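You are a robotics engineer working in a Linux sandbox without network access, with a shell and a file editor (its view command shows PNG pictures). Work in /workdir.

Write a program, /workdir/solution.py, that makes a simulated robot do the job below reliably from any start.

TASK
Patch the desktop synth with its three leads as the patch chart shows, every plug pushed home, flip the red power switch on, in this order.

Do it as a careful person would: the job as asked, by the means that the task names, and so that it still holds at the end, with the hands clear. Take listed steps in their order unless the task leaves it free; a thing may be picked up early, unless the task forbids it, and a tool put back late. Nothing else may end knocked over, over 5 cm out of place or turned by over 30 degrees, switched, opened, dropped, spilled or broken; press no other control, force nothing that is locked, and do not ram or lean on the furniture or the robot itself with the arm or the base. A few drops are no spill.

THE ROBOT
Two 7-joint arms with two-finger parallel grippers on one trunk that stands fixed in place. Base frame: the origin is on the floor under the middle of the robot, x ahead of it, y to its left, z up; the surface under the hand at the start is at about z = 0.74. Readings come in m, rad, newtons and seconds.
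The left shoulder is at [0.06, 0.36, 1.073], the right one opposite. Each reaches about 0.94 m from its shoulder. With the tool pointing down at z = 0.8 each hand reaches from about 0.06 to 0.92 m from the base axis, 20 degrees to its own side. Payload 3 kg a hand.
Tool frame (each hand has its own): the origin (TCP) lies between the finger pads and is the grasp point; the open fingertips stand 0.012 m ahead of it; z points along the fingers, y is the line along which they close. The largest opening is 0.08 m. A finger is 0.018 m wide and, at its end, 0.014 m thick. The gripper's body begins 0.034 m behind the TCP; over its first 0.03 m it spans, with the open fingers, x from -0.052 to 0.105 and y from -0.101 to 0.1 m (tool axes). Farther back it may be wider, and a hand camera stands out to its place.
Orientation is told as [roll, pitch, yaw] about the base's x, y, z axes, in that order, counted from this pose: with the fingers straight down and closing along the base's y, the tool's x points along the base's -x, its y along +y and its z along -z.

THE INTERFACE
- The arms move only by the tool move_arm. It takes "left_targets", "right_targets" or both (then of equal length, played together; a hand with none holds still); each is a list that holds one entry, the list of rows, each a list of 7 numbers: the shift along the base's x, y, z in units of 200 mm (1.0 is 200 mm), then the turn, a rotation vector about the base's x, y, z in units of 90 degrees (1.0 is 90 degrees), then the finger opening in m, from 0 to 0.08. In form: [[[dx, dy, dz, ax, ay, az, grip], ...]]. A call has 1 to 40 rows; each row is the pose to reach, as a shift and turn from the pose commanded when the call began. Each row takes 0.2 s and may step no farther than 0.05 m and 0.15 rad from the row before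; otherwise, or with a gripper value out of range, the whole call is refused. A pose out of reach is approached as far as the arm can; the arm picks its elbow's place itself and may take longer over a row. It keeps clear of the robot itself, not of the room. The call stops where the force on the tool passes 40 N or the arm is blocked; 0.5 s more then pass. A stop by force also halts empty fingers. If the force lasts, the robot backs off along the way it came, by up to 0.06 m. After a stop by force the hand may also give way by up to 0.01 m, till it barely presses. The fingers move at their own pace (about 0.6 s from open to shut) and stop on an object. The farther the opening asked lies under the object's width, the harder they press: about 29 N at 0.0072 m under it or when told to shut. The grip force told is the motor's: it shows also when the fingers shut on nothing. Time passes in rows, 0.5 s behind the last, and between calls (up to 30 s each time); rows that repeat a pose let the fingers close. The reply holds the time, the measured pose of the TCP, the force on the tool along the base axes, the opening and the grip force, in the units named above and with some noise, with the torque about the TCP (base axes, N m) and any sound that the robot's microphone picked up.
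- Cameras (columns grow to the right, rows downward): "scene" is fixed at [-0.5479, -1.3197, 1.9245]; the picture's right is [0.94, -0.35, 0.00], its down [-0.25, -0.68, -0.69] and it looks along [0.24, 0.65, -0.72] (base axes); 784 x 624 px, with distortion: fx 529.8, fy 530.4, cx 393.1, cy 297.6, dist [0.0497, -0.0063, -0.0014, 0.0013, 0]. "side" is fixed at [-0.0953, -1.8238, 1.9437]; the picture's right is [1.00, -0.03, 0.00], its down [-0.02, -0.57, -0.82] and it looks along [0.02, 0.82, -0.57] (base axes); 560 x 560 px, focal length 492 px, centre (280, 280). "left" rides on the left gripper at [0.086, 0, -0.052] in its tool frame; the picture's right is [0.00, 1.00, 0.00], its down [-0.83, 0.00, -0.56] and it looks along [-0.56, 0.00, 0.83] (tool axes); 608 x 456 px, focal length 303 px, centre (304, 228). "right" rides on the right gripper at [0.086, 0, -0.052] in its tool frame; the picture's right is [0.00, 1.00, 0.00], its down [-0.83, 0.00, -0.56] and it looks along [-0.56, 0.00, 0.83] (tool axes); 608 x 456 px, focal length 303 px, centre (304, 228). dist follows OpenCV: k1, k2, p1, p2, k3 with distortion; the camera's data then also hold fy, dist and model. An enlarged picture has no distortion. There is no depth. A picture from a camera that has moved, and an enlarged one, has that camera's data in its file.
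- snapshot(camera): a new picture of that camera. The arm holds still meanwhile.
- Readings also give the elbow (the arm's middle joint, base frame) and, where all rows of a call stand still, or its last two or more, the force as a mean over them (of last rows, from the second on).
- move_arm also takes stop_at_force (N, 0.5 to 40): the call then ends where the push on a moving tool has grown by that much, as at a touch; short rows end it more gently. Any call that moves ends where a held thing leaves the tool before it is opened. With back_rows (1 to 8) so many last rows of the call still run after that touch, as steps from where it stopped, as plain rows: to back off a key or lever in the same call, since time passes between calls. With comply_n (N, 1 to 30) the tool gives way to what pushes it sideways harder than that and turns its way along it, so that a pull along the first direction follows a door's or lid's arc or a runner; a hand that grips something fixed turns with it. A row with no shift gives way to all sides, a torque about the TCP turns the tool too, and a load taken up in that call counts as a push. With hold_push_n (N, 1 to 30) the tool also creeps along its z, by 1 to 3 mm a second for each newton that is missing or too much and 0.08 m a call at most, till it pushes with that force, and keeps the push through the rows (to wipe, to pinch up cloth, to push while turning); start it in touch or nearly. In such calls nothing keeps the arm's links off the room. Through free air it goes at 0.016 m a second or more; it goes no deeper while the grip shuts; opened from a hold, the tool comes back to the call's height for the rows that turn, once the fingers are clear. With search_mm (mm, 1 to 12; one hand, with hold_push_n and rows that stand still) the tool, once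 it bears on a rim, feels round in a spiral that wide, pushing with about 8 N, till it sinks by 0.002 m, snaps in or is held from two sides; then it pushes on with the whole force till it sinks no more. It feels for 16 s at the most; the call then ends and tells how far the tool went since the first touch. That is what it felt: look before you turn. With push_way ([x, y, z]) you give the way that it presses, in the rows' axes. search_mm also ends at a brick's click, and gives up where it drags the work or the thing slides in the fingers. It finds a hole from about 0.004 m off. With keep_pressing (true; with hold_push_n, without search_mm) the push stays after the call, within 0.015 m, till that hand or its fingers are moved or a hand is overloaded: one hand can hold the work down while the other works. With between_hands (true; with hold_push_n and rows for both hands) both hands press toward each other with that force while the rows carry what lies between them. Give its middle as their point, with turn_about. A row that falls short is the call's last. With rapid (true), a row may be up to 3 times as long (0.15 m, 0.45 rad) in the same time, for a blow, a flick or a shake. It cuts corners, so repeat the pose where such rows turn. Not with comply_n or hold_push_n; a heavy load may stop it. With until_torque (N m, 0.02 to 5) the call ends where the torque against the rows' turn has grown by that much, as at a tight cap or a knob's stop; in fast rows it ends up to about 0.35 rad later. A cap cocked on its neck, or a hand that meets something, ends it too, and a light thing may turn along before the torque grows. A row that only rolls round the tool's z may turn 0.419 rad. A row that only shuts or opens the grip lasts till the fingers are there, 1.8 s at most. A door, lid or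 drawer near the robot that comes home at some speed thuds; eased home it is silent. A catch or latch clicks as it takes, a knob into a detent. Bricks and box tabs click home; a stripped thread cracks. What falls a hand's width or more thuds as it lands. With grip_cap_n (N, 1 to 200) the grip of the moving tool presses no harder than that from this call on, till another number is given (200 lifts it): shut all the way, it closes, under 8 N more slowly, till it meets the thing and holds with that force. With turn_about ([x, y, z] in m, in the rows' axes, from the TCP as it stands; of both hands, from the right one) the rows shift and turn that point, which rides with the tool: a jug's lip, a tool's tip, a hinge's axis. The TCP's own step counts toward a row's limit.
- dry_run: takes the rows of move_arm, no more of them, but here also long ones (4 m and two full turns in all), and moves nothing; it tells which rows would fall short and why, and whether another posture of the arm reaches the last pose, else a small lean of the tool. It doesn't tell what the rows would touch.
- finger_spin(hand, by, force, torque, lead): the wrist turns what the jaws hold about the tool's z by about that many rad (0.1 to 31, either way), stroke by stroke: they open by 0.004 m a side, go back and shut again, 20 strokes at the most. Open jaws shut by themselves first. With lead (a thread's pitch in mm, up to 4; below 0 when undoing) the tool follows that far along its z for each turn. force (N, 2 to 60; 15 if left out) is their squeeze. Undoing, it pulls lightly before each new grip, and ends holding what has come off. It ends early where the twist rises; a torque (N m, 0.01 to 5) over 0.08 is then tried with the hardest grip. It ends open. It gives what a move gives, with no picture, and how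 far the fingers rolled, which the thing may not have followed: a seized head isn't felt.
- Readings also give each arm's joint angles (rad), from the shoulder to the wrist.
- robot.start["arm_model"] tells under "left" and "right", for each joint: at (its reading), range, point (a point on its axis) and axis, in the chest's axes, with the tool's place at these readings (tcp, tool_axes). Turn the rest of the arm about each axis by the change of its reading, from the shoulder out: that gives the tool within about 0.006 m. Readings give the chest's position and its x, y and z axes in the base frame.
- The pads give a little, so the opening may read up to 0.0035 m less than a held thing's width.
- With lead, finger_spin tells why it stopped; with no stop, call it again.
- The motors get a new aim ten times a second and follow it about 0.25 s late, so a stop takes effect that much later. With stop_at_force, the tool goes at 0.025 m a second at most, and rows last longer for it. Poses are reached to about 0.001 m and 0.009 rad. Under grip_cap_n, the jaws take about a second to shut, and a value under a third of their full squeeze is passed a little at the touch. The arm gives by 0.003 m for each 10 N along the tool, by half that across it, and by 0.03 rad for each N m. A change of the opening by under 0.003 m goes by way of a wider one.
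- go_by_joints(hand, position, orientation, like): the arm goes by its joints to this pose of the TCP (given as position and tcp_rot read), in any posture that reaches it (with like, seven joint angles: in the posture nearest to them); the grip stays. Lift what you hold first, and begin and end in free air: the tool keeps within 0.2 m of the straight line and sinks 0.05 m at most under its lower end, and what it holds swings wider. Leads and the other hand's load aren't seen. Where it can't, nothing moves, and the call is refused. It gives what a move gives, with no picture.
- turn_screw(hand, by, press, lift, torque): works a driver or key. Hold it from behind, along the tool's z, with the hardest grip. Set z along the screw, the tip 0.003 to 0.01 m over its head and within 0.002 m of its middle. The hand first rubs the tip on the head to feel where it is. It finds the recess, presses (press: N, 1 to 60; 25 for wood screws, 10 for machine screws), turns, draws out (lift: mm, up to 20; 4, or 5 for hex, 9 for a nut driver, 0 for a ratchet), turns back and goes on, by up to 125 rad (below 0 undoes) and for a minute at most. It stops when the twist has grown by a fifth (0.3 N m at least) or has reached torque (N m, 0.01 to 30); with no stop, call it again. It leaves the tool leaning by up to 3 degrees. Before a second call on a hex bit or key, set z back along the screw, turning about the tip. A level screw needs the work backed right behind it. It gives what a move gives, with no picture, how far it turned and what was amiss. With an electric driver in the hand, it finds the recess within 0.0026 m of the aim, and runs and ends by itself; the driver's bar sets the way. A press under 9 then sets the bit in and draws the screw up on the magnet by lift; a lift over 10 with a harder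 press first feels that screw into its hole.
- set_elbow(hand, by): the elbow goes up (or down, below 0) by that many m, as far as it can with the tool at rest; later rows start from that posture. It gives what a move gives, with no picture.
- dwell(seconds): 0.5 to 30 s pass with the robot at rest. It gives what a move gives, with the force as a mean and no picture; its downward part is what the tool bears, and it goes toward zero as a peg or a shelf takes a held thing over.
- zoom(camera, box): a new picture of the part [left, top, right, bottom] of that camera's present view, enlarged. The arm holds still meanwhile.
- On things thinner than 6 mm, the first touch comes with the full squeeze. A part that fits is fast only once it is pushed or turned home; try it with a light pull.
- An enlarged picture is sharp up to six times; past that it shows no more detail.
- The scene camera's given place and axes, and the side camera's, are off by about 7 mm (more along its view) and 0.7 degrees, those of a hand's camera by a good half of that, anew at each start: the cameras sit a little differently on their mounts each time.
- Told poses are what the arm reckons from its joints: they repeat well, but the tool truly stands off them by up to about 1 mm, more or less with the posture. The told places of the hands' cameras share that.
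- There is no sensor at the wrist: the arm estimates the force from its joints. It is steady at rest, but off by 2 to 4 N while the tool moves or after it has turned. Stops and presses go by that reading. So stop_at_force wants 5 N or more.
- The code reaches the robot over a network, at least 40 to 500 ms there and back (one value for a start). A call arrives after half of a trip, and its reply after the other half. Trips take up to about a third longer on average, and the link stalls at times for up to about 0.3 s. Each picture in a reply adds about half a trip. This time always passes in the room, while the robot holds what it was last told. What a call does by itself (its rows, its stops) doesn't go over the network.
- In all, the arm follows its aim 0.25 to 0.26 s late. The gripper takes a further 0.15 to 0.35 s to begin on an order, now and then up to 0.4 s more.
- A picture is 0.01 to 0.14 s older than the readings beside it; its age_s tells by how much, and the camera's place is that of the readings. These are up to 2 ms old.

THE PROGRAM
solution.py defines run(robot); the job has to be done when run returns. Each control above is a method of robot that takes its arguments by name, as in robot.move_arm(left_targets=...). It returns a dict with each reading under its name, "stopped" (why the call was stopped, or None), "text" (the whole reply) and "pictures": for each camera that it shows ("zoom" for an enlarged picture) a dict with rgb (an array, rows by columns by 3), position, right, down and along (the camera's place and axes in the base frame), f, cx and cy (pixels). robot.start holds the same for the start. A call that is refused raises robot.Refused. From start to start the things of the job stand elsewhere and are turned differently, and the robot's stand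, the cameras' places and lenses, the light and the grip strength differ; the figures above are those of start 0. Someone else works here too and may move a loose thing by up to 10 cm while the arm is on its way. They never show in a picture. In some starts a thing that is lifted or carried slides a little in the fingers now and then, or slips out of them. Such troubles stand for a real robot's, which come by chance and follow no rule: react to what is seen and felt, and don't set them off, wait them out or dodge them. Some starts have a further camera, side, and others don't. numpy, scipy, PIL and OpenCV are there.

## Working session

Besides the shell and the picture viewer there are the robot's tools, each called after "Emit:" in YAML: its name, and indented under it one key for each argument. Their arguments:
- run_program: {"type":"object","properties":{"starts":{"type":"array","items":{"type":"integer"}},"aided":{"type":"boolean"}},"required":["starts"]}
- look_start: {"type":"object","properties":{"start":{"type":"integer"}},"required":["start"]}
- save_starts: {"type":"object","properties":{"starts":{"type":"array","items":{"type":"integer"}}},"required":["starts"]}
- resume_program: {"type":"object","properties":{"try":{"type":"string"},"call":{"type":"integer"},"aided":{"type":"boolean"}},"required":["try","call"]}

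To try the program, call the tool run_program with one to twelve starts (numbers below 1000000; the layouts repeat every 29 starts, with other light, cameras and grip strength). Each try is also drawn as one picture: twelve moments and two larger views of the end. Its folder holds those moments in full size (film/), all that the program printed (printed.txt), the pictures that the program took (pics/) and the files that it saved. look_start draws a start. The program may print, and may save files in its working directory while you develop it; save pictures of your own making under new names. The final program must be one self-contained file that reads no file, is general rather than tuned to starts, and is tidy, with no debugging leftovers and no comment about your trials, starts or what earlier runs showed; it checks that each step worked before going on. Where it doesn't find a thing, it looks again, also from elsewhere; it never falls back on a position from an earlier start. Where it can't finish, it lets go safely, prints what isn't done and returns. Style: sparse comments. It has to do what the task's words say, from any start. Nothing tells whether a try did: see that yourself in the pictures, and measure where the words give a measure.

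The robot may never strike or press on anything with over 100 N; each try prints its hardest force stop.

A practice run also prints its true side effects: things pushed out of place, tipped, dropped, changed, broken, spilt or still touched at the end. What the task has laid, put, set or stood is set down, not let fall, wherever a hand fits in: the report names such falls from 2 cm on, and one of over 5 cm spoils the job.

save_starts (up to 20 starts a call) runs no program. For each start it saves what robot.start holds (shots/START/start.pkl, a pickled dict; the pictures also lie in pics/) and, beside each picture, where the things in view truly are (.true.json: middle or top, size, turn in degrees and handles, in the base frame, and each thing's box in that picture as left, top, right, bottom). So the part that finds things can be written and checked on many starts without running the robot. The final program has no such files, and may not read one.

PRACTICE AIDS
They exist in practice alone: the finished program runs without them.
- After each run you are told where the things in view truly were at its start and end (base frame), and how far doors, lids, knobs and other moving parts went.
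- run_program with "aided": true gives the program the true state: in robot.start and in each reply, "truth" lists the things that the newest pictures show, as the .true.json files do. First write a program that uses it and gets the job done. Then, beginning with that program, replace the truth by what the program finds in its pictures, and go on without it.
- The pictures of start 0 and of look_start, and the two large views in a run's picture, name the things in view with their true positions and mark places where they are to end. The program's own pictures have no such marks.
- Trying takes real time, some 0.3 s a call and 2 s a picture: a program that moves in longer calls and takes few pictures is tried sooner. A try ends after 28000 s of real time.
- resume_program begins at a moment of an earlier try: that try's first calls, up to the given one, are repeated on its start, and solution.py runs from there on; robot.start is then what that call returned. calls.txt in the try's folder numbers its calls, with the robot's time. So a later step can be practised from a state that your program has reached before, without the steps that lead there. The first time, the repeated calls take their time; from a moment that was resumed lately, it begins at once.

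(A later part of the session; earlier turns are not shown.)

View /workdir/v/a.png

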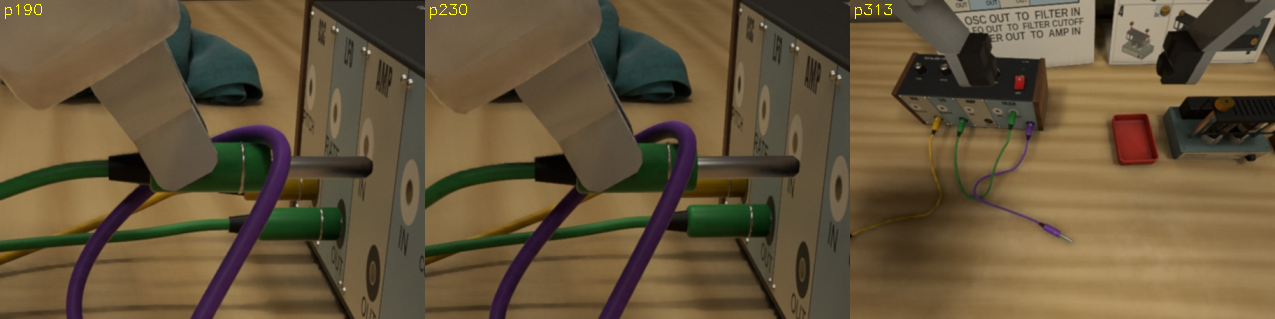

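```bash
cd /workdir && cat mk.sh && cat dev/r.py dev/resume.py && wc dev/*.py && cat dev/act.py
```

```text
cd /workdir; cat dev/see.py dev/rig.py dev/room.py dev/act.py $@ > solution.py; python -m py_compile solution.py
RUN,START,UPTO='018_start301',301,165
def FIRST(J):
    w=J.way_out
    def once(*a):
        def again(*a):
            r=w(*a); log('#',SPY.n,'way_out',[_f(p) for p in r]); return r
        J.way_out=again; return []
    J.way_out=once
    i=J.insert
    def ins(*a):
        i(*a); J.clear_hands(); J.arms.look('right'); raise Tangle('end')
    J.insert=ins

# ---- resume hook: RUN, START, UPTO, FIRST are set before
def run(robot):
    global SPY
    import glob,types
    st=_pk.load(open(f'/workdir/shots/{START%29}/start.pkl','rb'))
    SPY=_Spy(robot); SPY.start={**st,**{k:v for k,v in robot.start.items() if k!='pictures'}}; SPY.last=SPY.start; SPY.n=UPTO
    def study(J):
        J.chart=dict(yellow=('OSC OUT','FILTER IN'),green=('LFO OUT','FILTER CUTOFF'),purple=('FILTER OUT','AMP IN'))
        for f in sorted(glob.glob(f'/workdir/runs/{RUN}/p[0-9]*.pkl')):
            if int(f[-7:-4])>UPTO: break
            d=_pk.load(open(f,'rb')); J.arms.mount[d['hand']]=d['mount']
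            if d['synth']: J.synth=Pose(*d['synth']); J.plugged=d['plugged']
        J.snapped=set(J.plugged); J.gaps=dict.fromkeys(J.plugged,0)
        FIRST(J)
    Job.study_chart=study; Job.calibrate=lambda s,h:None
    try: _run(SPY)
    except Exception: log('#',_tb.format_exc()); raise
   841   4706  44024 dev/act.py
   603   3284  30897 dev/act_008.py
   661   3601  33905 dev/act_009.py
   741   4069  38333 dev/act_012.py
   770   4293  40126 dev/act_013.py
   773   4322  40334 dev/act_015.py
   793   4457  41650 dev/act_018.py
    52    225   3218 dev/base0.py
    22     33    931 dev/e1.py
    28     55   1384 dev/e2.py
    16     35    702 dev/e3.py
    24     80   1241 dev/e4.py
    61    151   4233 dev/e5.py
    18     52    987 dev/e6.py
    28    140   1981 dev/f1.py
     6     14    290 dev/f2.py
    17     63    975 dev/h1.py
    67    270   3952 dev/hook.py
    26    127   1456 dev/j1.py
    26    150   1544 dev/j2.py
    27     90   1302 dev/j3.py
    24     76   1339 dev/j4.py
    31     87   1601 dev/k1.py
    32    137   2084 dev/k2.py
    21     75   1263 dev/k3.py
    26    117   2001 dev/k4.py
    20     70   1171 dev/lib.py
    28     77   1683 dev/m1.py
    48    139   2704 dev/m2.py
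    23     79   1403 dev/m3.py
    12     29    361 dev/r.py
    18     62    921 dev/resume.py
   254   1244  11562 dev/rig.py
    99    571   5015 dev/room.py
   546   3057  25629 dev/see.py
   459   2628  22017 dev/see_v1.py
    25    104   1476 dev/t1.py
    34    120   2051 dev/t2.py
    23     94   1544 dev/t3.py
    13     36    732 dev/t4.py
    15     63    904 dev/t5.py
    12     53    821 dev/t6.py
    18     86   1495 dev/t7.py
    10     25    407 dev/t8.py
    16     40   1164 dev/t9.py
  7407  39286 384813 total


GRIP_BACK = 0.011
TRAVEL_HEIGHT, HANG_HEIGHT = 0.22, 0.38
OVERVIEWS = ((0.56, 0.22), (0.47, 0.16), (0.62, 0.3))
GENTLY = {"step": 0.005, "angle": 0.06, "stop_at_force": 13}
CREEP = {"step": 0.0015, "stop_at_force": 8}


class Setback(Exception):
    """A step didn't work."""


class Tangle(Exception):
    """A hand can't leave without dragging a lead along."""


class Grasp:
    """A way to take a plug or a stretch of cable off the bench."""

    def __init__(self, hand, rod, skew, lean, slack, by_pin=False):
        self.hand, self.rod, self.skew, self.lean = hand, rod, skew, lean
        self.is_plug = isinstance(rod, Plug)
        self.along, self.thickness = 0.0, CABLE
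        if self.is_plug:
            self.along, self.thickness = ((BARREL + PIN) / 2, 2 * PIN_RADIUS) if by_pin else (-GRIP_BACK, 2 * BARREL_RADIUS)
        self.opening = self.thickness / abs(np.cos(skew)) + 0.021 * abs(np.tan(skew)) + slack
        self.pose = self.pose_at(rod.at(self.along), heading(rod.axis) + skew)
        self.risk = 0.0
        self.cost = (abs(np.sin(skew)) * 3 + (0.015 - slack) * 40 + 0.1 * (hand == "left")
                     + 2 * max(0, twist(hand, self.pose) - 0.7) + 10 * max(0, abs(stretch(hand, self.pose) - 0.74) - 0.21))

    def pose_at(self, spot, yaw):
        fingertips = 0.012 * np.cos(self.lean) + 0.0095 * abs(np.sin(self.lean)) + (0.0007 if self.is_plug else 0.0002)
        return hand_pose([*spot[:2], BENCH + fingertips], yaw, self.lean)


class Lead:
    """What a view shows of a lead: its loose plugs and its cable."""

    def __init__(self, view, colour, seated, relief):
        self.view, self.colour = view, colour
        self.plugs = [plug for plug in find_plugs(view, colour, seated) if relief.is_open(plug.centre)][:2 - len(seated)]
        self.cable = [rod for rod in find_cable(view, colour) if relief.is_open(rod.centre)
                      and all(np.linalg.norm(rod.centre - plug.centre) > 0.035 for plug in self.plugs)]

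    def side_of(self, plug):
        """1 if the lead curls round to this plug's left, else -1."""
        rest = [other.at(-0.1) for other in self.plugs if other is not plug] or [rod.centre for rod in self.cable + [plug]]
        return 1 if (np.mean(rest, axis=0) - plug.centre) @ np.cross(UP, plug.axis) > 0 else -1

    def plug_of(self, rod):
        """The plug that a part of the lead runs to."""
        return min(self.plugs, key=lambda plug: np.linalg.norm(plug.at(np.arange(0, -0.12, -0.004)) - rod.centre, axis=1).min())

    def parting(self, plug):
        """The way across this plug that leads off the other one, and whether the two lie too close for the fingers."""
        across = np.cross(plug.axis, UP)
        for other in self.plugs:
            if other is not plug:
                offset = plug.centre - other.centre
                return across * np.sign(offset @ across), np.linalg.norm(offset) < 0.036
        return across * self.side_of(plug), False

    def is_covered(self, plug):
        """Whether lifting this plug might scoop up a cable."""
        return any(is_crossed(self.view, self.colour, Plug(plug.at(ahead) + rise * UP, plug.axis))
                   for ahead, rise in ((0, 0), (0.008, 0), (0.008, 0.012)))

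    def underfoot(self, grasp):
        """The share of the fingertips that would come down on some lead."""
        tips = grasp.pose.to_base([[x, way * (grasp.opening / 2 + y), 0.012] for x in np.linspace(-0.009, 0.009, 7)
                                   for y in np.linspace(0, 0.014, 6) for way in (1, -1)])
        tips[:, 2] = BENCH + 0.003
        return sum((self.view.sample(self.view.mask(colour), tips) > 0.5).mean() for colour in COLOURS)

    def is_shared(self, grasp):
        """Whether another lead would come between the jaws too."""
        mouth = grasp.pose.to_base([[0, y, 0.012] for y in np.arange(-grasp.opening / 2, grasp.opening / 2, 0.001)])
        mouth[:, 2] = BENCH + BARREL_RADIUS
        return any(self.view.sample(self.view.mask(colour), mouth).sum() > 2 for colour in set(COLOURS) - {self.colour})


class Job:
    def __init__(self, robot):
        self.arms = Arms(robot)
        self.synth = self.chart = self.relief = self.views = None
        self.plugged = {}
        self.gaps = {}
        self.snapped = set()
        self.pushes = dict.fromkeys(JACKS, 0)
        self.pinches = {}
        self.held = None
        self.misses = []
        self.viewpoint = 0
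        self.powered = False

    def work(self):
        self.attempt(self.study_chart)
        for hand in SIDE:
            self.attempt(self.calibrate, hand)
        for _ in range(24):
            jack, colour = self.open_patches()[0]
            if jack in self.plugged:
                self.attempt(self.press_home, jack, tries=5)
            else:
                self.attempt(self.patch, jack, colour, tries=8)
            if not self.open_patches():
                self.attempt(self.check_plugs)
            if not self.open_patches():
                self.attempt(self.switch_on)
                return

    def attempt(self, step, *arguments, tries=4):
        self.misses = []
        for self.viewpoint in range(tries):
            try:
                return step(*arguments)
            except Setback:
                self.put_down()
                if self.viewpoint == tries - 1:
                    raise

    def patches(self):
        """Jacks and their colours. The lower row goes first, as the gripper needs the room above it."""
        order = ["LFO OUT", "AMP OUT", "OSC OUT", "FILTER OUT", "FILTER CUTOFF", "AMP IN", "FILTER IN", "LFO RATE", "OSC PITCH"]
        return [(jack, colour) for jack in order for colour in COLOURS if jack in self.chart[colour]]

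    def open_patches(self):
        return [(jack, colour) for jack, colour in self.patches() if not self.is_home(jack)]

    def undone(self):
        if self.chart is None:
            return ["all three leads", "the power switch"]
        plugs = [f"the {colour} plug in {jack}" for jack, colour in self.open_patches()]
        return plugs + ["the power switch"] * (not self.powered)

    # Getting about

    def facing(self, place, yaw=0.0, lean=LEAN):
        return hand_pose(self.synth.to_base(place), heading(self.synth.R[:, 0]) + yaw, lean)

    def above(self, pose, height=TRAVEL_HEIGHT):
        return pose.shifted(UP * max(0, BENCH + height - pose.p[2]))

    def fly(self, hand, pose, grip, then=(), settle=0):
        """Take one hand to a pose in free air, ready for the waypoints to follow, and the other out of its way."""
        arms, idle = self.arms, OTHER[hand]
        path = [self.above(arms.aim[hand]), pose]
        aside = [self.above(arms.aim[idle]), hand_pose([0.42, 0.55 * SIDE[idle], BENCH + 0.36])]
        arms.prepare(hand, [*path, *then])
        arms.grip[hand] = grip
        if not arms.move_together({hand: path, idle: aside}, settle=settle):
            raise Setback("the way is blocked")

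    def lower(self, hand, pose, settle=0):
        if not self.arms.move(hand, pose, settle=settle, **GENTLY):
            raise Setback("the hand met something")

    def lookout(self, hand, viewpoint):
        x, y = OVERVIEWS[viewpoint % len(OVERVIEWS)]
        if len(self.plugged) >= len(COLOURS):
            x = np.clip(x + self.synth.p[0] - 0.77, 0.36, 0.62)
        return hand_pose([x, y * SIDE[hand], BENCH + 0.38], lean=-0.175)

    def clear_hands(self, viewpoint=0):
        arms = self.arms
        low = {hand: [self.above(pose)] for hand, pose in arms.aim.items() if pose.p[2] < BENCH + TRAVEL_HEIGHT - 0.01}
        if low:
            arms.move_together(low, step=0.025)
        arms.grip = dict.fromkeys(SIDE, 0.08)
        lookouts = {hand: self.lookout(hand, viewpoint) for hand in SIDE}
        for hand in SIDE:
            arms.prepare(hand, [lookouts[hand]], gain=1.5)
        arrived = arms.move_together({hand: [lookouts[hand]] for hand in SIDE}, settle=2)
        for hand in sorted(SIDE, key=lambda hand: arms.aim[hand].p[1] * SIDE[hand]):
            if not arrived or np.abs(arms.joints(hand)[[2, 4]]).max() > 1.0:
                arms.go_by_joints(hand, lookouts[hand], arms.chain[hand].rest)
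                arms.move(hand, lookouts[hand], settle=2)

    # Looking

    def survey(self):
        for viewpoint in range(self.viewpoint, self.viewpoint + len(OVERVIEWS)):
            self.clear_hands(viewpoint)
            self.views = [self.arms.look(hand) for hand in SIDE]
            if self.locate_synth(self.views):
                self.relief = Relief(self.views, self.synth, self.plugged)
                return
        raise Setback("the synth isn't in sight")

    def locate_synth(self, views):
        """Find the synth; tells whether its jacks confirm the place, in these views or in enlarged ones."""
        guesses = list(guess_synth(views))
        if sum(sees_plug(view, self.synth, *plug) for view in views for plug in self.plugged.items()) > 5:
            guesses.insert(0, self.synth)
        if not guesses:
            return False
        panel = guesses[0].to_base(list(JACKS.values()))
        synth = confirm_guess(views, guesses, self.plugged) or confirm_guess(
            [self.arms.look_closely(view.hand, panel, 0.18) for view in views], guesses, self.plugged)
        self.synth = synth or self.synth
        return synth is not None

    def follow_synth(self, view, reach):
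        """Update the synth's pose if the view confirms it."""
        synth, count = track_synth(view, self.synth, reach, self.plugged)
        if count:
            self.synth = track_synth(view, synth, 0.003, self.plugged)[0]
        return count > 0

    def study_chart(self):
        self.survey()
        hand = list(SIDE)[self.viewpoint % 2]
        place = [-0.05 - 0.03 * self.viewpoint, 0, 0.36]
        self.fly(hand, within_reach(hand, self.facing(place, lean=np.radians(25))), 0.08, settle=2)
        self.chart = read_chart(self.arms.look(hand), self.synth)
        if self.chart is None:
            raise Setback("the chart can't be read")

    def calibrate(self, hand):
        if self.viewpoint:
            self.survey()
        side, back = SIDE[hand], 0.01 * self.viewpoint
        views = []
        for place, yaw, lean in (([-0.05, 0, 0.17], 0, 0), ([-0.07, 0.09 * side, 0.17], -0.6 * side, 0.4)):
            self.fly(hand, within_reach(hand, self.facing(np.subtract(place, [back, 0, 0]), yaw, lean)), 0.08, settle=3)
            views.append(self.arms.look(hand))
        if not sees_switch(views[-1], self.synth, 0.02):
            raise Setback("the synth has moved")
        low = self.facing([-0.07 - back, 0, 0.09])
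        self.arms.move(hand, self.above(low, 0.17))
        self.lower(hand, low, settle=3)
        views.append(self.arms.look(hand))
        fit = calibrate(views, self.synth)
        if fit is None:
            raise Setback("the jacks don't show clearly")
        self.synth, self.arms.mount[hand] = fit

    def anchor(self, colour):
        return next((jack for jack, plug in self.plugged.items() if plug == colour), None)

    def spots_of(self, colour):
        grid = bench_grid(0.002, 0.004)
        spots = np.concatenate([grid[view.sample(view.mask(colour), grid) > 0.5] for view in self.views])
        return spots[self.relief.is_open(spots)]

    def inspect(self, colour):
        spots = self.spots_of(colour)[::3]
        if len(spots) < 10:
            raise Setback(f"the {colour} lead isn't in sight")
        near = np.linalg.norm(spots[:, None] - spots, axis=2) < 0.2
        middle = spots[near[near.sum(1).argmax()]].mean(0)
        spots = spots[np.linalg.norm(spots - middle, axis=1) < (0.42 if self.anchor(colour) else 0.3)]
        seated = [seated_plug(self.synth, jack) for jack, plug in self.plugged.items() if plug == colour]
        leads = []
        for hand in sorted(SIDE, key=lambda hand: -SIDE[hand] * middle[1]):
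            leads.append(Lead(self.arms.look_closely(hand, spots, 0.2), colour, seated, self.relief))
            if len(leads[-1].plugs) + len(seated) == 2:
                break
        return max(leads, key=lambda lead: len(lead.plugs))
< truncated lines 340-632 >
...hand, later.pose) < 0.96
                    and twist(later.hand, later.pose) < 0.85 for later in self.plug_grasps([moved], jack, [0], [0.015])):
                return cost, goal
        return None

    @staticmethod
    def is_free(relief, hand, pose):
        return reaches(hand, pose) and min(relief.clearance(pose, 0.025)) > -0.001

    def crowd(self, colour):
        """A map of where the other leads lie."""
        marks = np.zeros(self.relief.heights.shape, np.uint8)
        for other in set(COLOURS) - {colour}:
            marks[self.relief.cells(self.spots_of(other))] = 1
        return cv2.dilate(marks, disc(8))

    def resting_place(self, grasp, colour, start):
        """A pose of this grasp on a clear part of the bench, with the plug turned toward the panel if possible."""
        anchor, crowd = self.anchor(colour), self.crowd(colour)
        here = self.synth.to_local(start.p)[1]
        middle, side = (JACKS[anchor][1], self.roomy_side(anchor)) if anchor else (np.clip(here, -0.15, 0.15), 0)
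        options = []
        for back, aside, share in itertools.product((0.12, 0.15, 0.18), (-0.12, -0.09, -0.06, 0.06, 0.09, 0.12),
                                                    (1, 0.5, 0) if grasp.is_plug else (0,)):
            wanted = heading(self.synth.R[:, 0]) + 4 * aside * abs(side)
            yaw = yaw_of(start) + share * (wanted - heading(direction(yaw_of(start) - grasp.skew)))
            pose = grasp.pose_at(self.synth.to_base([-back - 0.04 * (1 - share), middle + aside, 0]), yaw)
            crowding = crowd[self.relief.cells(Rod(pose.p, direction(yaw - grasp.skew)).at(np.linspace(-0.03, 0.06, 10)))].mean()
            cost = abs(middle + aside - here) + back + 0.3 * crowding - 1.2 * aside * side + (aside * side < 0) - 0.2 * share
            options.append((cost + 2 * (not self.is_free(self.relief, grasp.hand, pose)) + 9 * (abs(yaw) > 2.8), pose))
        return min(options, key=lambda option: option[0])[1]

    def way_to(self, goal, start):
        """Just above the leads: first back from the synth, then across."""
        start, inward = self.above(start, 0.11 if set(self.plugged) & set(INPUTS) else 0.055), self.synth.R[:, 0]
        return [start, start.shifted(inward * min(0, (goal.p - start.p) @ inward)), self.above(goal, start.p[2] - BENCH)]

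    def put_down(self, goal=None):
        if self.held is None:
            return
        arms, hand = self.arms, self.held[0].hand
        if goal is None:
            goal = self.resting_place(*self.held, arms.aim[hand])
            self.misses.append((hand, goal))
        arms.ease(hand, *self.way_to(goal, arms.aim[hand]))
        goal = arms.aim[hand].shifted(UP * (goal.p[2] + 0.002 - arms.aim[hand].p[2]))
        if arms.move(hand, goal.shifted(0.016 * UP), **GENTLY):
            arms.move(hand, goal, **CREEP)
        self.let_go(hand)

    # Plugging in

    def bring(self, grasp, jack, lead):
        way_out = self.way_out(grasp, lead)
        outward, approach = self.route(grasp, [grasp.pose, *way_out][-1], jack, lead)
        self.pick(grasp, lead, outward + approach + [self.facing(JACKS[jack] + [-0.025, 0, 0.008], lean=grasp.lean)])
        for waypoint in way_out + outward:
            self.check_haul(self.arms.ease(grasp.hand, waypoint))
        self.check_haul(self.arms.move(grasp.hand, *approach, step=0.01, angle=0.1, settle=2))

    def way_out(self, grasp, lead):
        """A plug that lies under a cable is first drawn back along the bench."""
        for distance in (0.05, 0.035, 0.02) if lead.is_covered(grasp.rod) else ():
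            pose = grasp.pose.shifted(0.003 * UP - distance * direction(yaw_of(grasp.pose)))
            if self.is_free(self.relief, grasp.hand, pose):
                return [pose]
        return []

    def route(self, grasp, start, jack, lead):
        """The way from the bench to the air before a jack: the part on which the lead may catch, and the rest."""
        hand, goal = grasp.hand, JACKS[jack][1]
        x, y, _ = self.synth.to_local(start.p)
        inward = self.synth.R[:, 0]
        arrival = self.facing([-0.1, goal, 0.15])
        if self.anchor(lead.colour):
            back = start.shifted(inward * np.clip(-0.09 - x, -0.04, 0))
            return [back.shifted(UP * 0.02), eased(hand, self.above(back, 0.14)), arrival], [arrival]
        lifted = self.above(start, 0.055)
        back = eased(hand, lifted.shifted(inward * min(-0.01, -0.13 - x) + 0.018 * UP))
        landing = self.landing(jack, lead.side_of(grasp.rod))
        crossing = any(min(y, landing) < JACKS[other][1] < max(y, landing) for other in self.plugged)
        # Over other leads the free end has to hang clear.
        height = HANG_HEIGHT if crossing else 0.16
        over = [within_reach(hand, self.facing([-0.14, across, height], lean=CARRY_LEAN)) for across in (y, landing)]
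        return [lifted, back, *over], [within_reach(hand, self.facing([-0.11, landing, min(height, 0.25)])), arrival]

    def landing(self, jack, side):
        """From where along the panel to come to a jack, so that the free end stays behind to its side."""
        for offset in (0.06, 0.04, 0.02) if self.plugged else (0.09,):
            place = JACKS[jack][1] + side * offset
            free_end = self.synth.to_base([[x, place + side * 0.09, 0] for x in np.arange(-0.18, -0.03, 0.02)])
            if side == self.roomy_side(jack) and not self.relief.height(free_end).any():
                return place
        return JACKS[jack][1]

    def measure(self, jack, watch, lift):
        """The held plug as the other hand sees it from the side, or None; and whether a cable hangs on it."""
        arms, (grasp, colour) = self.arms, self.held
        hand, watcher = grasp.hand, OTHER[grasp.hand]
        hold = self.facing(JACKS[jack] + [-0.08, 0, 0.009 + lift], lean=grasp.lean)
        self.check_haul(arms.move_together({hand: [hold], watcher: [watch]}, settle=3, **GENTLY))
        self.follow_synth(arms.look(hand), 0.006)
        pose = arms.pose(hand)
        axis = pose.R @ [-np.cos(grasp.lean), 0, np.sin(grasp.lean)]
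        guess = Plug(pose.p + GRIP_BACK * axis - 0.007 * UP, axis)
        theirs = track_synth(arms.look(watcher), self.synth, 0.006, self.plugged)[0]
        view = arms.look_closely(watcher, guess.at(0.01), 0.06)
        plug, score = fit_held_plug(view, colour, guess)
        disagreement = self.synth.to_base(JACKS[jack]) - theirs.to_base(JACKS[jack])
        trusted = score > 0.9 and np.linalg.norm(disagreement) < 0.004
        return Plug(plug.centre + UP * disagreement[2], plug.axis) if trusted else None, is_crossed(view, colour, plug)

    def shed(self, grasp, jack):
        """Tip the plug down, so that a cable slides off its pin."""
        places = ((-0.13, 0.11, 0), (-0.14, 0.1, 1.1), (-0.14, 0.15, 1.1), (-0.11, 0.15, 0))
        self.check_haul(self.arms.ease(grasp.hand, *(self.facing([x, JACKS[jack][1], z], lean=grasp.lean - dip)
                                                     for x, z, dip in places)))

    def watch_pose(self, hand, jack):
        """Where the other hand watches a jack from, and how far above the jack it then looks."""
        side = -SIDE[hand]
        for lift in np.arange(0.02, 0.16, 0.01):
            pose = self.facing(JACKS[jack] + [-0.09, 0.19 * side, 0.075 + lift], -side * np.pi / 2)
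            if min(self.relief.clearance(pose, 0.08)) > 0.012:
                break
        return within_reach(OTHER[hand], pose), lift

    def confirm_synth(self, hand):
        """Make sure, with a plug in hand, that the synth still stands where it did."""
        arms, watcher, before = self.arms, OTHER[hand], self.synth
        view = arms.look(hand)
        landmarks = [sees_plug(view, self.synth, *plug) for plug in self.plugged.items()]
        if (any(landmarks) or sees_switch(view, self.synth, 0.012)) and self.follow_synth(view, 0.012):
            return
        side = SIDE[watcher]
        arms.move(watcher, within_reach(watcher, self.facing([-0.1, 0.34 * side, 0.36], -side, 0.4)), grip=0.08, settle=2)
        view = arms.look(watcher)
        if sees_switch(view, self.synth, 0.006):
            return
        if not self.locate_synth([view]):
            raise Setback("the synth isn't in sight")
        self.relief = Relief(self.views, self.synth, self.plugged)
        if np.dot(gap(before, self.synth), [1, 0.15]) > 0.012:
            raise Setback("the synth has moved")

    def insert(self, grasp, jack, colour):
        arms, hand, watcher = self.arms, grasp.hand, OTHER[grasp.hand]
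        self.confirm_synth(hand)
        watch, lift = self.watch_pose(hand, jack)
        arms.prepare(watcher, [self.above(watch), watch], gain=0.3)
        arms.move(watcher, self.above(watch), grip=0.08)
        for aside in (0, 0.002, -0.002):
            plug, crossed = self.measure(jack, watch, lift)
            if crossed:
                self.shed(grasp, jack)
                plug, _ = self.measure(jack, watch, lift)
            if plug is None:
                continue
            mouth = self.mouth_pose(arms.pose(hand), plug, jack).shifted(aside * self.synth.R[:, 1])
            if self.enter(hand, jack, mouth):
                self.plugged[jack] = colour
                self.push(hand, jack, mouth.shifted(PIN * self.synth.R[:, 0]))
                return
        raise Setback(f"the {colour} plug doesn't go into {jack}")

    def mouth_pose(self, pose, plug, jack):
        """The hand's pose that sets the pin's tip squarely at the jack's mouth."""
        inward = self.synth.R[:, 0]
        relief = Relief(self.views, self.synth, set(self.plugged) - {jack})
        for depth, roll in itertools.product((PIN - 0.008, PIN / 2), np.radians([0, 12, -12, 22, -22])):
            axes = turn(inward * roll) @ turn(np.cross(plug.axis, inward)) @ pose.R
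            mouth = Pose(self.synth.to_base(JACKS[jack]) - axes @ pose.to_local(plug.tip), axes)
            if relief.clearance(mouth.shifted(depth * inward), 2 * BARREL_RADIUS)[0] > 0:
                return mouth
        raise Setback(f"no room for the hand at {jack}")

    def enter(self, hand, jack, mouth):
        arms, inward = self.arms, self.synth.R[:, 0]
        before = self.synth.to_base(JACKS[jack])
        self.check_haul(arms.move(hand, mouth.shifted(-0.008 * inward), settle=3, **GENTLY))
        arms.move(hand, mouth.shifted(-0.006 * inward), mouth.shifted(0.013 * inward), **CREEP)
        self.check_hold()
        self.follow_synth(arms.look(OTHER[hand]), 0.015)
        if (arms.pose(hand).p - mouth.p + before - self.synth.to_base(JACKS[jack])) @ inward > 0.007:
            return True
        self.check_haul(arms.move(hand, mouth.shifted(-0.012 * inward), step=0.005))
        return False

    def push(self, hand, jack, home):
        """Push a little farther each time, as the arm gives, till the plug snaps in; then leave it."""
        arms, inward = self.arms, self.synth.R[:, 0]
        arms.heard, self.gaps[jack] = "", PIN / 4
        self.pushes[jack] += 1
        self.snapped.discard(jack)
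        for _ in range(2):
            if arms.move(hand, home.shifted(-0.004 * inward), step=0.002, stop_at_force=10):
                break
            # A fresh grip lets a binding plug line itself up.
            arms.set_grip(hand, 0.018)
            arms.set_grip(hand, 0.0)
        for beyond in (0.0045, 0.007, 0.0095):
            arms.move(hand, home.shifted(beyond * inward), step=0.002, stop_at_force=16, settle=1)
            if "snap" in arms.heard:
                self.snapped.add(jack)
                self.gaps[jack] = 0
                break
        self.leave(hand)

    def leave(self, hand):
        arms = self.arms
        arms.move(hand, arms.pose(hand))
        self.held = None
        arms.set_grip(hand, 0.021)
        arms.ease(hand, arms.aim[hand].shifted(0.04 * UP - 0.014 * self.synth.R[:, 0]))
        self.withdraw(hand)

    def press_home(self, jack):
        """Take hold of a plug that stands out of its jack and push it in; if that keeps failing, pull it out."""
        self.check_plugs()
        if jack not in self.plugged or self.is_home(jack):
            return
        plug, inward = seated_plug(self.synth, jack, self.gaps[jack]), self.synth.R[:, 0]
        mouth = self.mouth_pose(hand_pose(plug.at(-GRIP_BACK) + 0.007 * UP, heading(inward), LEAN), plug, jack)
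        hold = mouth.shifted((PIN - self.gaps[jack]) * inward)
        hand = min(SIDE, key=lambda hand: stretch(hand, hold))
        self.clear_hands()
        self.fly(hand, self.above(hold.shifted(-0.02 * inward), 0.17), 0.021, [hold])
        self.lower(hand, hold.shifted(0.025 * UP), settle=2)
        self.lower(hand, hold)
        self.arms.set_grip(hand, 0.0)
        if self.pushes[jack] < 3:
            self.push(hand, jack, mouth.shifted(PIN * inward))
            return
        self.held = Grasp(hand, plug, 0, LEAN, 0.007), self.plugged[jack]
        self.arms.move(hand, mouth.shifted(-0.03 * inward), step=0.002, stop_at_force=20)
        self.pushes[jack] = 0
        if self.arms.reply["stopped"]:
            self.leave(hand)
        else:
            self.arms.ease(hand, mouth.shifted(-0.09 * inward))
            self.put_down()
        self.check_plugs()

    # Switching on

    def switch_on(self):
        """Press the far end of the rocker with shut fingers; the lamp behind it shows whether that worked."""
        arms = self.arms
        self.survey()
        hand = min(SIDE, key=lambda hand: stretch(hand, self.over_switch(0)))
        self.fly(hand, self.over_switch(0.1), 0.08, [self.over_switch(0)], settle=3)
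        if self.check_lamp(hand):
            return
        arms.set_grip(hand, 0.0)
        self.lower(hand, self.over_switch(0.04), settle=3)
        arms.heard = ""
        for height in np.arange(0.019, 0.008, -0.0015):
            if not arms.move(hand, self.over_switch(height), **CREEP) or "click" in arms.heard:
                break
        arms.move(hand, self.over_switch(0.05), step=0.01)
        arms.move(hand, self.over_switch(0.1), grip=0.08, settle=3)
        if not self.check_lamp(hand):
            raise Setback("the lamp stays dark")

    def over_switch(self, height):
        return self.facing(SWITCH + [0.012, 0, height], lean=0.4)

    def check_lamp(self, hand):
        view = self.arms.look_closely(hand, self.synth.to_base((SWITCH + LAMP) / 2), 0.06)
        if not sees_switch(view, self.synth, 0.006):
            raise Setback("the synth has moved")
        self.powered = lamp_is_lit(view, self.synth)
        return self.powered


def run(robot):
    job = Job(robot)
    try:
        try:
            job.work()
        except (Setback, robot.Refused) as problem:
            print("Stopped:", problem)
            job.put_down()
        job.clear_hands()
    except Tangle as problem:
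        print("Stopped:", problem)
    if job.undone():
        print("Not done:", ", ".join(job.undone()))
```

```bash
cd /workdir && sed -n 255,560p dev/act.py
```

```text
        seated = [seated_plug(self.synth, jack) for jack, plug in self.plugged.items() if plug == colour]
        leads = []
        for hand in sorted(SIDE, key=lambda hand: -SIDE[hand] * middle[1]):
            leads.append(Lead(self.arms.look_closely(hand, spots, 0.2), colour, seated, self.relief))
            if len(leads[-1].plugs) + len(seated) == 2:
                break
        return max(leads, key=lambda lead: len(lead.plugs))

    def check_plugs(self):
        """Measure from above which plugs are home; a doubtful one is looked at by both hands."""
        gaps, present = dict.fromkeys(self.plugged, np.inf), set()
        for hand in sorted(SIDE, key=lambda hand: -SIDE[hand] * self.synth.to_base([0, -0.08, 0])[1]):
            self.survey()
            place = [-0.07, 0.03 if hand == "left" else -0.05, 0.2]
            self.fly(hand, within_reach(hand, self.facing(place, lean=-0.1)), 0.08, settle=3)
            view = self.arms.look_closely(hand, self.synth.to_base([-0.02, 0, 0.055]), 0.18)
            self.follow_synth(view, 0.006)
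            for jack, colour in self.plugged.items():
                gaps[jack] = min(gaps[jack], standing_out(view, self.synth, jack, colour))
                if gaps[jack] < PIN:
                    self.gaps[jack] = gaps[jack]
                if gaps[jack] < PIN or sees_plug(view, self.synth, jack, colour):
                    present.add(jack)
            if max(gaps.values(), default=0) < PIN and all(map(self.is_home, self.plugged)):
                break
        self.plugged = {jack: colour for jack, colour in self.plugged.items() if jack in present}

    def is_home(self, jack):
        """A plug counts as home once it has snapped in, or shows no gap after several firm pushes."""
        if jack not in self.plugged:
            return False
        return self.gaps[jack] < 0.0025 if jack in self.snapped else self.gaps[jack] < 0.001 and self.pushes[jack] > 2

    # Picking up

    def patch(self, jack, colour):
        for moves in range(6):
            self.survey()
            stray = self.stray_lead(colour) if moves + self.viewpoint < 2 else None
            if stray:
                self.fetch(stray, stray.plugs, jack)
                continue
            lead = self.inspect(colour)
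            if not lead.plugs and self.viewpoint == 0:
                raise Setback(f"no {colour} plug is in sight")
            self.pinches[colour] = self.pinch(lead) or self.pinches.get(colour)
            if self.pinches[colour]:
                self.free(lead, self.pinches[colour])
                del self.pinches[colour]
                continue
            plugs = self.wanted_plugs(lead, jack) if max(moves - 1, self.viewpoint) < 2 else lead.plugs
            grasp = self.best_grasp(self.plug_grasps(plugs, jack), lead)
            if grasp is None or (grasp.risk > 0.9 and moves == 0 and self.viewpoint % 3 < 2):
                self.fetch(lead, plugs, jack)
                continue
            self.bring(grasp, jack, lead)
            self.insert(grasp, jack, colour)
            return
        raise Setback(f"the {colour} plug can't be got at")

    def stray_lead(self, colour):
        """Another lead whose free end would be trapped once this one's loop is closed."""
        for jack, other in reversed(self.plugged.items()):
            if self.anchor(colour) and other != colour and list(self.plugged.values()).count(other) == 1:
                lead = self.inspect(other)
                ends = [end for plug in lead.plugs for end in (plug.centre, plug.tip)]
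                if any((self.synth.to_local(end) - JACKS[jack])[1] * self.roomy_side(jack) < 0 for end in ends):
                    return lead
        return None

    def pinch(self, lead):
        """The place where the synth stands on a loose lead, which then shows in two pieces; else None."""
        grid = bench_grid(0.002, 0.002)
        away = off_synth(self.synth, grid)
        cable = (lead.view.sample(lead.view.mask(lead.colour), grid) > 0.3) & (away > -0.004)
        _, labels, stats, _ = cv2.connectedComponentsWithStats(cv2.dilate(cable.astype(np.uint8), disc(1)))
        touching = cable & (away < 0.005) & (stats[labels, cv2.CC_STAT_AREA] > 60)
        if self.anchor(lead.colour) or len(np.unique(labels[touching])) < 2:
            return None
        return Rod(grid[touching].mean(0), -self.synth.R[:, 0])

    def free(self, lead, pinch):
        """Pull a lead out from under the synth while the other hand holds the synth down."""
        arms = self.arms
        hand = "left" if self.synth.to_local(pinch.centre)[1] > 0 else "right"
        helper, side = OTHER[hand], -SIDE[hand]
        grasp = self.best_grasp([g for g in self.any_grasps(self.handles(lead), [pinch]) if g.hand == hand], lead)
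        if grasp is None:
            raise Setback(f"the {lead.colour} lead is stuck under the synth")
        x, y, _ = self.synth.to_local(grasp.pose.p)
        start = grasp.pose.shifted(0.006 * UP)
        goal = start.shifted(pinch.axis * (x + 0.05 + 1.3 * np.linalg.norm(start.p - pinch.centre)))
        self.pick(grasp, lead, [goal])
        for across in np.linspace(np.clip(y + 0.17 * side, -0.08, 0.08), 0.14 * side, 8):
            press = self.facing([0.103, across, SYNTH_HEIGHT + 0.018], -0.7 * side, 0.3)
            if reaches(helper, press):
                break
        arms.move(helper, within_reach(helper, self.above(press)), grip=0.0)
        arms.ease(helper, press)
        arms.move(helper, arms.aim[helper], settle=10, hold_push_n=20, keep_pressing=True)
        arms.move(hand, start, goal, step=0.003, stop_at_force=22)
        arms.move(helper, arms.aim[helper].shifted(0.05 * UP), step=0.01)
        self.put_down(arms.aim[hand].shifted(-0.006 * UP))

    def roomy_side(self, jack):
        """The side of a jack where a lead's free end is least in the way."""
        offsets = [JACKS[other][1] - JACKS[jack][1] for other, _ in self.patches() if other in OUTPUTS and other != jack]
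        return -np.sign(min(offsets, key=abs))

    def wanted_plugs(self, lead, jack):
        return [plug for plug in lead.plugs if lead.side_of(plug) == self.roomy_side(jack)] or lead.plugs

    def holders(self, jack):
        return [hand for hand in SIDE if reaches(hand, self.facing(JACKS[jack] + [-0.015, 0, 0], lean=0.45))]

    def plug_grasps(self, plugs, jack, skews=(0, 10, -10, 20, -20, 30, -30), slacks=(0.015, 0.007)):
        leans = [LEAN] if jack in OUTPUTS else [LEAN, np.radians(18)]
        for hand, plug, skew, lean, slack in itertools.product(self.holders(jack), plugs, skews, leans, slacks):
            grasp = Grasp(hand, plug, np.radians(skew), lean, slack)
            grasp.cost += LEAN - lean
            yield grasp

    def handles(self, lead):
        """The parts that a lead can be dragged by; of a seated lead, only its free end."""
        if not self.anchor(lead.colour):
            return lead.plugs + lead.cable
        return lead.plugs + [rod for rod in lead.cable for plug in lead.plugs
                             if np.linalg.norm(rod.centre - plug.at(-0.055)) < 0.02]

    @staticmethod
    def any_grasps(rods, plugs):
        for rod in rods:
            remoteness = min((np.linalg.norm(rod.centre - plug.centre) for plug in plugs), default=0)
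            holds = [(skew, False) for skew in (0, 25, -25, 50, -50)]
            if isinstance(rod, Plug):
                holds = [(skew, False) for skew in (0, 15, -15, 30, -30)] + [(0, True)]
            for hand, (skew, by_pin), flip, lean in itertools.product(SIDE, holds, (0, 180), (0.1, LEAN)):
                grasp = Grasp(hand, rod, np.radians(skew + flip), lean, 0.011 if by_pin else 0.015, by_pin)
                grasp.cost += 5 * remoteness + 0.5 * lean + 0.3 * (not grasp.is_plug)
                yield grasp

    def best_grasp(self, grasps, lead):
        best, best_cost, reliefs = None, np.inf, {}
        for grasp in sorted(grasps, key=lambda grasp: grasp.cost):
            if grasp.cost > best_cost:
                break
            if not reaches(grasp.hand, grasp.pose):
                continue
            others = tuple(plug for plug in lead.plugs if plug is not grasp.rod)
            if others not in reliefs:
                reliefs[others] = self.relief.with_plugs(others)
            solid, cables = reliefs[others].clearance(grasp.pose, grasp.opening)
            repeats = sum(hand == grasp.hand and np.dot(gap(pose, grasp.pose), [1, 0.1]) < 0.015 for hand, pose in self.misses)
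            hemmed_in = grasp.along < 0 and lead.parting(grasp.rod)[1]
            grasp.risk = 50 * max(0, -cables) + 4 * lead.underfoot(grasp) + lead.is_shared(grasp) + repeats + hemmed_in
            grasp.cost += grasp.risk
            if solid > -0.001 and grasp.cost < best_cost and self.has_room(grasp):
                best, best_cost = grasp, grasp.cost
        return best

    def has_room(self, grasp):
        """Whether the wrist stays clear of things, and a plug too as the jaws turn it square."""
        reach = BARREL + PIN - grasp.along
        squared = grasp.pose.p + reach * np.sign(np.cos(grasp.skew)) * direction(yaw_of(grasp.pose))
        if grasp.is_plug and abs(np.sin(grasp.skew)) > 0.1 and self.relief.height(squared) > 0:
            return False
        return self.relief.headroom(self.arms.housing(grasp.hand, grasp.pose)) > 0

    def straddle(self, grasp, lead, then):
        """Set the open fingers down on either side of a plug or cable."""
        arms, hand = self.arms, grasp.hand
        self.misses.append((hand, grasp.pose))
        hover, near = eased(hand, self.above(grasp.pose, 0.19)), grasp.pose.shifted(UP * 0.075)
        self.fly(hand, hover, grasp.opening, [near, grasp.pose, *then])
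        self.lower(hand, near, settle=2)
        pose = self.aim_again(grasp, lead, arms.look_closely(hand, grasp.rod.centre, 0.09))
        if arms.move(hand, pose.shifted(UP * 0.04), pose.shifted(UP * 0.016), **GENTLY):
            arms.move(hand, pose, **CREEP)
        if arms.pose(hand).p[2] > pose.p[2] + 0.005:
            self.let_go(hand)
            raise Setback("the hand met something")

    def pick(self, grasp, lead, then):
        arms, hand = self.arms, grasp.hand
        self.straddle(grasp, lead, then)
        for force in (5, 200):
            arms.set_grip(hand, 0.0, grip_cap_n=force)
        if grasp.is_plug and arms.width(hand) > grasp.thickness + 0.0005:
            arms.set_grip(hand, arms.width(hand) + 0.006)
            arms.set_grip(hand, 0.0)
        self.held = grasp, lead.colour
        self.check_hold()

    def aim_again(self, grasp, lead, view):
        """The grasp's pose corrected by a last look from close by."""
        rod = grasp.rod
        found = (find_plugs if grasp.is_plug else find_cable)(view, lead.colour)
        found = [new for new in found if np.linalg.norm(new.centre - rod.centre) < 0.018 and abs(new.axis @ rod.axis) > 0.8]
        if not found:
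            if view.sample(view.mask(lead.colour), rod.at(np.linspace(-0.012, 0.012, 9))).mean() < 0.4:
                raise Setback(f"the {lead.colour} lead has moved")
            return grasp.pose
        new = min(found, key=lambda new: np.linalg.norm(new.centre - rod.centre))
        if not grasp.is_plug:
            across = np.cross(UP, new.axis)
            return grasp.pose.shifted(across * ((new.centre - rod.centre) @ across))
        # The two lines of sight meet above the bench if the plug lies on a cable.
        far, near = [(eye.pose.p - seen.centre) / (eye.pose.p - seen.centre)[2] for eye, seen in ((lead.view, rod), (view, new))]
        rise = np.clip((new.centre - rod.centre) @ (far - near) / ((far - near) @ (far - near) + 0.05), 0, 0.02)
        spot = new.centre + near * rise + grasp.along * rod.axis
        return grasp.pose_at(spot, yaw_of(grasp.pose)).shifted(UP * max(0, rise - 0.005))

    def check_hold(self):
        grasp, colour = self.held
        if self.arms.width(grasp.hand) < grasp.thickness - 0.004:
            self.let_go(grasp.hand)
            raise Setback(f"the {colour} lead isn't in the fingers")

    def check_haul(self, arrived):
        self.check_hold()
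        if not arrived:
            raise Setback("the lead is caught")

    def let_go(self, hand):
        """Open and rise a little; the fingers then part wide, as a springy cable can wedge between them."""
        self.held = None
        self.arms.set_grip(hand, max(0.028, self.arms.grip[hand]))
        self.arms.move(hand, self.arms.aim[hand].shifted(UP * 0.014), step=0.005)
        self.arms.set_grip(hand, max(0.04, self.arms.grip[hand]))
        self.withdraw(hand)

    def withdraw(self, hand):
        """Lift the empty hand; a cable that is hooked over a finger is slackened and shaken off."""
        arms, low = self.arms, self.arms.aim[hand]
        slack = self.synth.R[:, 0] * np.clip(-0.1 - self.synth.to_local(low.p)[0], 0, 0.06)
        for aside in (0.025, -0.025, 0.05, -0.05):
            if arms.ease(hand, eased(hand, self.above(arms.aim[hand]))) or not arms.snagged:
                return
            loose = self.above(low, 0.05).shifted(slack)
            arms.ease(hand, loose, loose.shifted(aside * low.R[:, 1]))
        raise Tangle(f"a cable is hooked on the {hand} hand")

    def fetch(self, lead, plugs, jack):
        """Drag a lead to where one of these plugs can be taken properly."""
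        options = []
        for focus in [[plug] for plug in lead.plugs] or [[]]:
            grasp = self.best_grasp(self.any_grasps(self.handles(lead), focus), lead)
            if grasp:
                found = plugs and not self.anchor(lead.colour) and self.open_place(grasp, lead, plugs, jack)
                cost, goal = found or (1, self.resting_place(grasp, lead.colour, grasp.pose))
                options.append((cost + 0.1 * grasp.cost, grasp, goal))
        if not options:
            self.comb(lead)
            return
        _, grasp, goal = min(options, key=lambda option: option[0])
        self.pick(grasp, lead, self.way_to(goal, grasp.pose) + [goal])
        self.put_down(goal)

    def comb(self, lead):
        """Draw a seated lead out from the panel, letting its cable slide between the fingers."""
        rods = [rod for rod in lead.cable if self.synth.to_local(rod.centre)[0] < -0.06]
        grasp = self.best_grasp(self.any_grasps(rods, []), lead)
        if grasp is None:
            raise Setback(f"the {lead.colour} lead can't be got at")
        root = self.synth.to_base(JACKS.get(self.anchor(lead.colour), UP) * [0, 1, 0])
        outward = unit(np.mean([rod.centre for rod in lead.plugs or rods], axis=0) - 0.25 * self.synth.R[:, 0] - root)
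        goal = grasp.pose_at(root + 0.27 * outward, yaw_of(grasp.pose)).shifted(0.0015 * UP)
        self.straddle(grasp, lead, [goal])
        self.arms.set_grip(grasp.hand, CABLE + 0.003)
        self.arms.move(grasp.hand, self.arms.aim[grasp.hand].shifted(0.0015 * UP), goal, step=0.004, stop_at_force=8)
        self.let_go(grasp.hand)

    def open_place(self, grasp, lead, plugs, jack):
        """The nearest pose of this grasp that leaves the lead with room around it, after its cost; or None."""
        relief, crowd = self.relief.widened(0.025), self.crowd(lead.colour)
        nearest, pivot = lead.plug_of(grasp.rod), grasp.pose.p
        plug = nearest if nearest in plugs else plugs[0]
        points = np.array([rod.centre for rod in lead.plugs + lead.cable] + [plug.tip]) - pivot
        lag = 0.4 * np.linalg.norm(plug.centre - grasp.rod.centre)
        shifts = np.array([[x, y, 0] for x in np.arange(-0.4, 0.2, 0.02) for y in np.arange(-0.5, 0.5, 0.02)])
        apart, close = lead.parting(nearest)
        if close:
            shifts = shifts[shifts @ apart > 0.035 + 0.7 * np.linalg.norm(nearest.centre - grasp.rod.centre)]
        options = []
        for angle in np.radians([0, 20, -20, 40, -40] if grasp.is_plug else [0]):
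            moved = pivot + shifts[:, None] + points @ turn(UP * angle).T
            free = ((relief.height(moved) == 0).all(1) & (moved[..., 0].min(1) > 0.33) & (pivot[0] + shifts[:, 0] > 0.4 + lag)
                    & (self.synth.to_local(moved)[..., 0].max(1) < -0.02) & (np.linalg.norm(shifts, axis=1) > 0.03))
            crossing = np.clip((0.05 * turn(UP * angle) @ nearest.axis - shifts) @ apart + 0.02, 0, 0.06)
            crowding = sum(share * crowd[relief.cells(moved - (1 - share) * shifts[:, None])].mean(1) for share in (1, 0.7, 0.4))
            costs = np.linalg.norm(shifts, axis=1) + 0.06 * abs(angle) + 2 * crossing + 0.6 * crowding
            options += [(cost, angle, shift) for cost, shift in zip(costs[free], shifts[free])]
        for cost, angle, shift in sorted(options, key=lambda option: option[0]):
            goal = grasp.pose_at(pivot + shift + lag * unit(shift), yaw_of(grasp.pose) + angle)
            moved = Plug(pivot + shift + turn(UP * angle) @ (plug.centre - pivot), turn(UP * angle) @ plug.axis)
            if plug is not nearest:
                # The far plug follows a sideways pull only by half.
                moved = Plug(plug.centre + shift - apart * np.clip(shift @ apart / 2, 0, 0.08), plug.axis)
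            if self.is_free(self.relief, grasp.hand, goal) and any(
                    self.is_free(relief, later.hand, later.pose) and 0.53 < stretch(later.hand, later.pose) < 0.96
                    and twist(later.hand, later.pose) < 0.85 for later in self.plug_grasps([moved], jack, [0], [0.015])):
                return cost, goal
        return None

    @staticmethod
    def is_free(relief, hand, pose):
```

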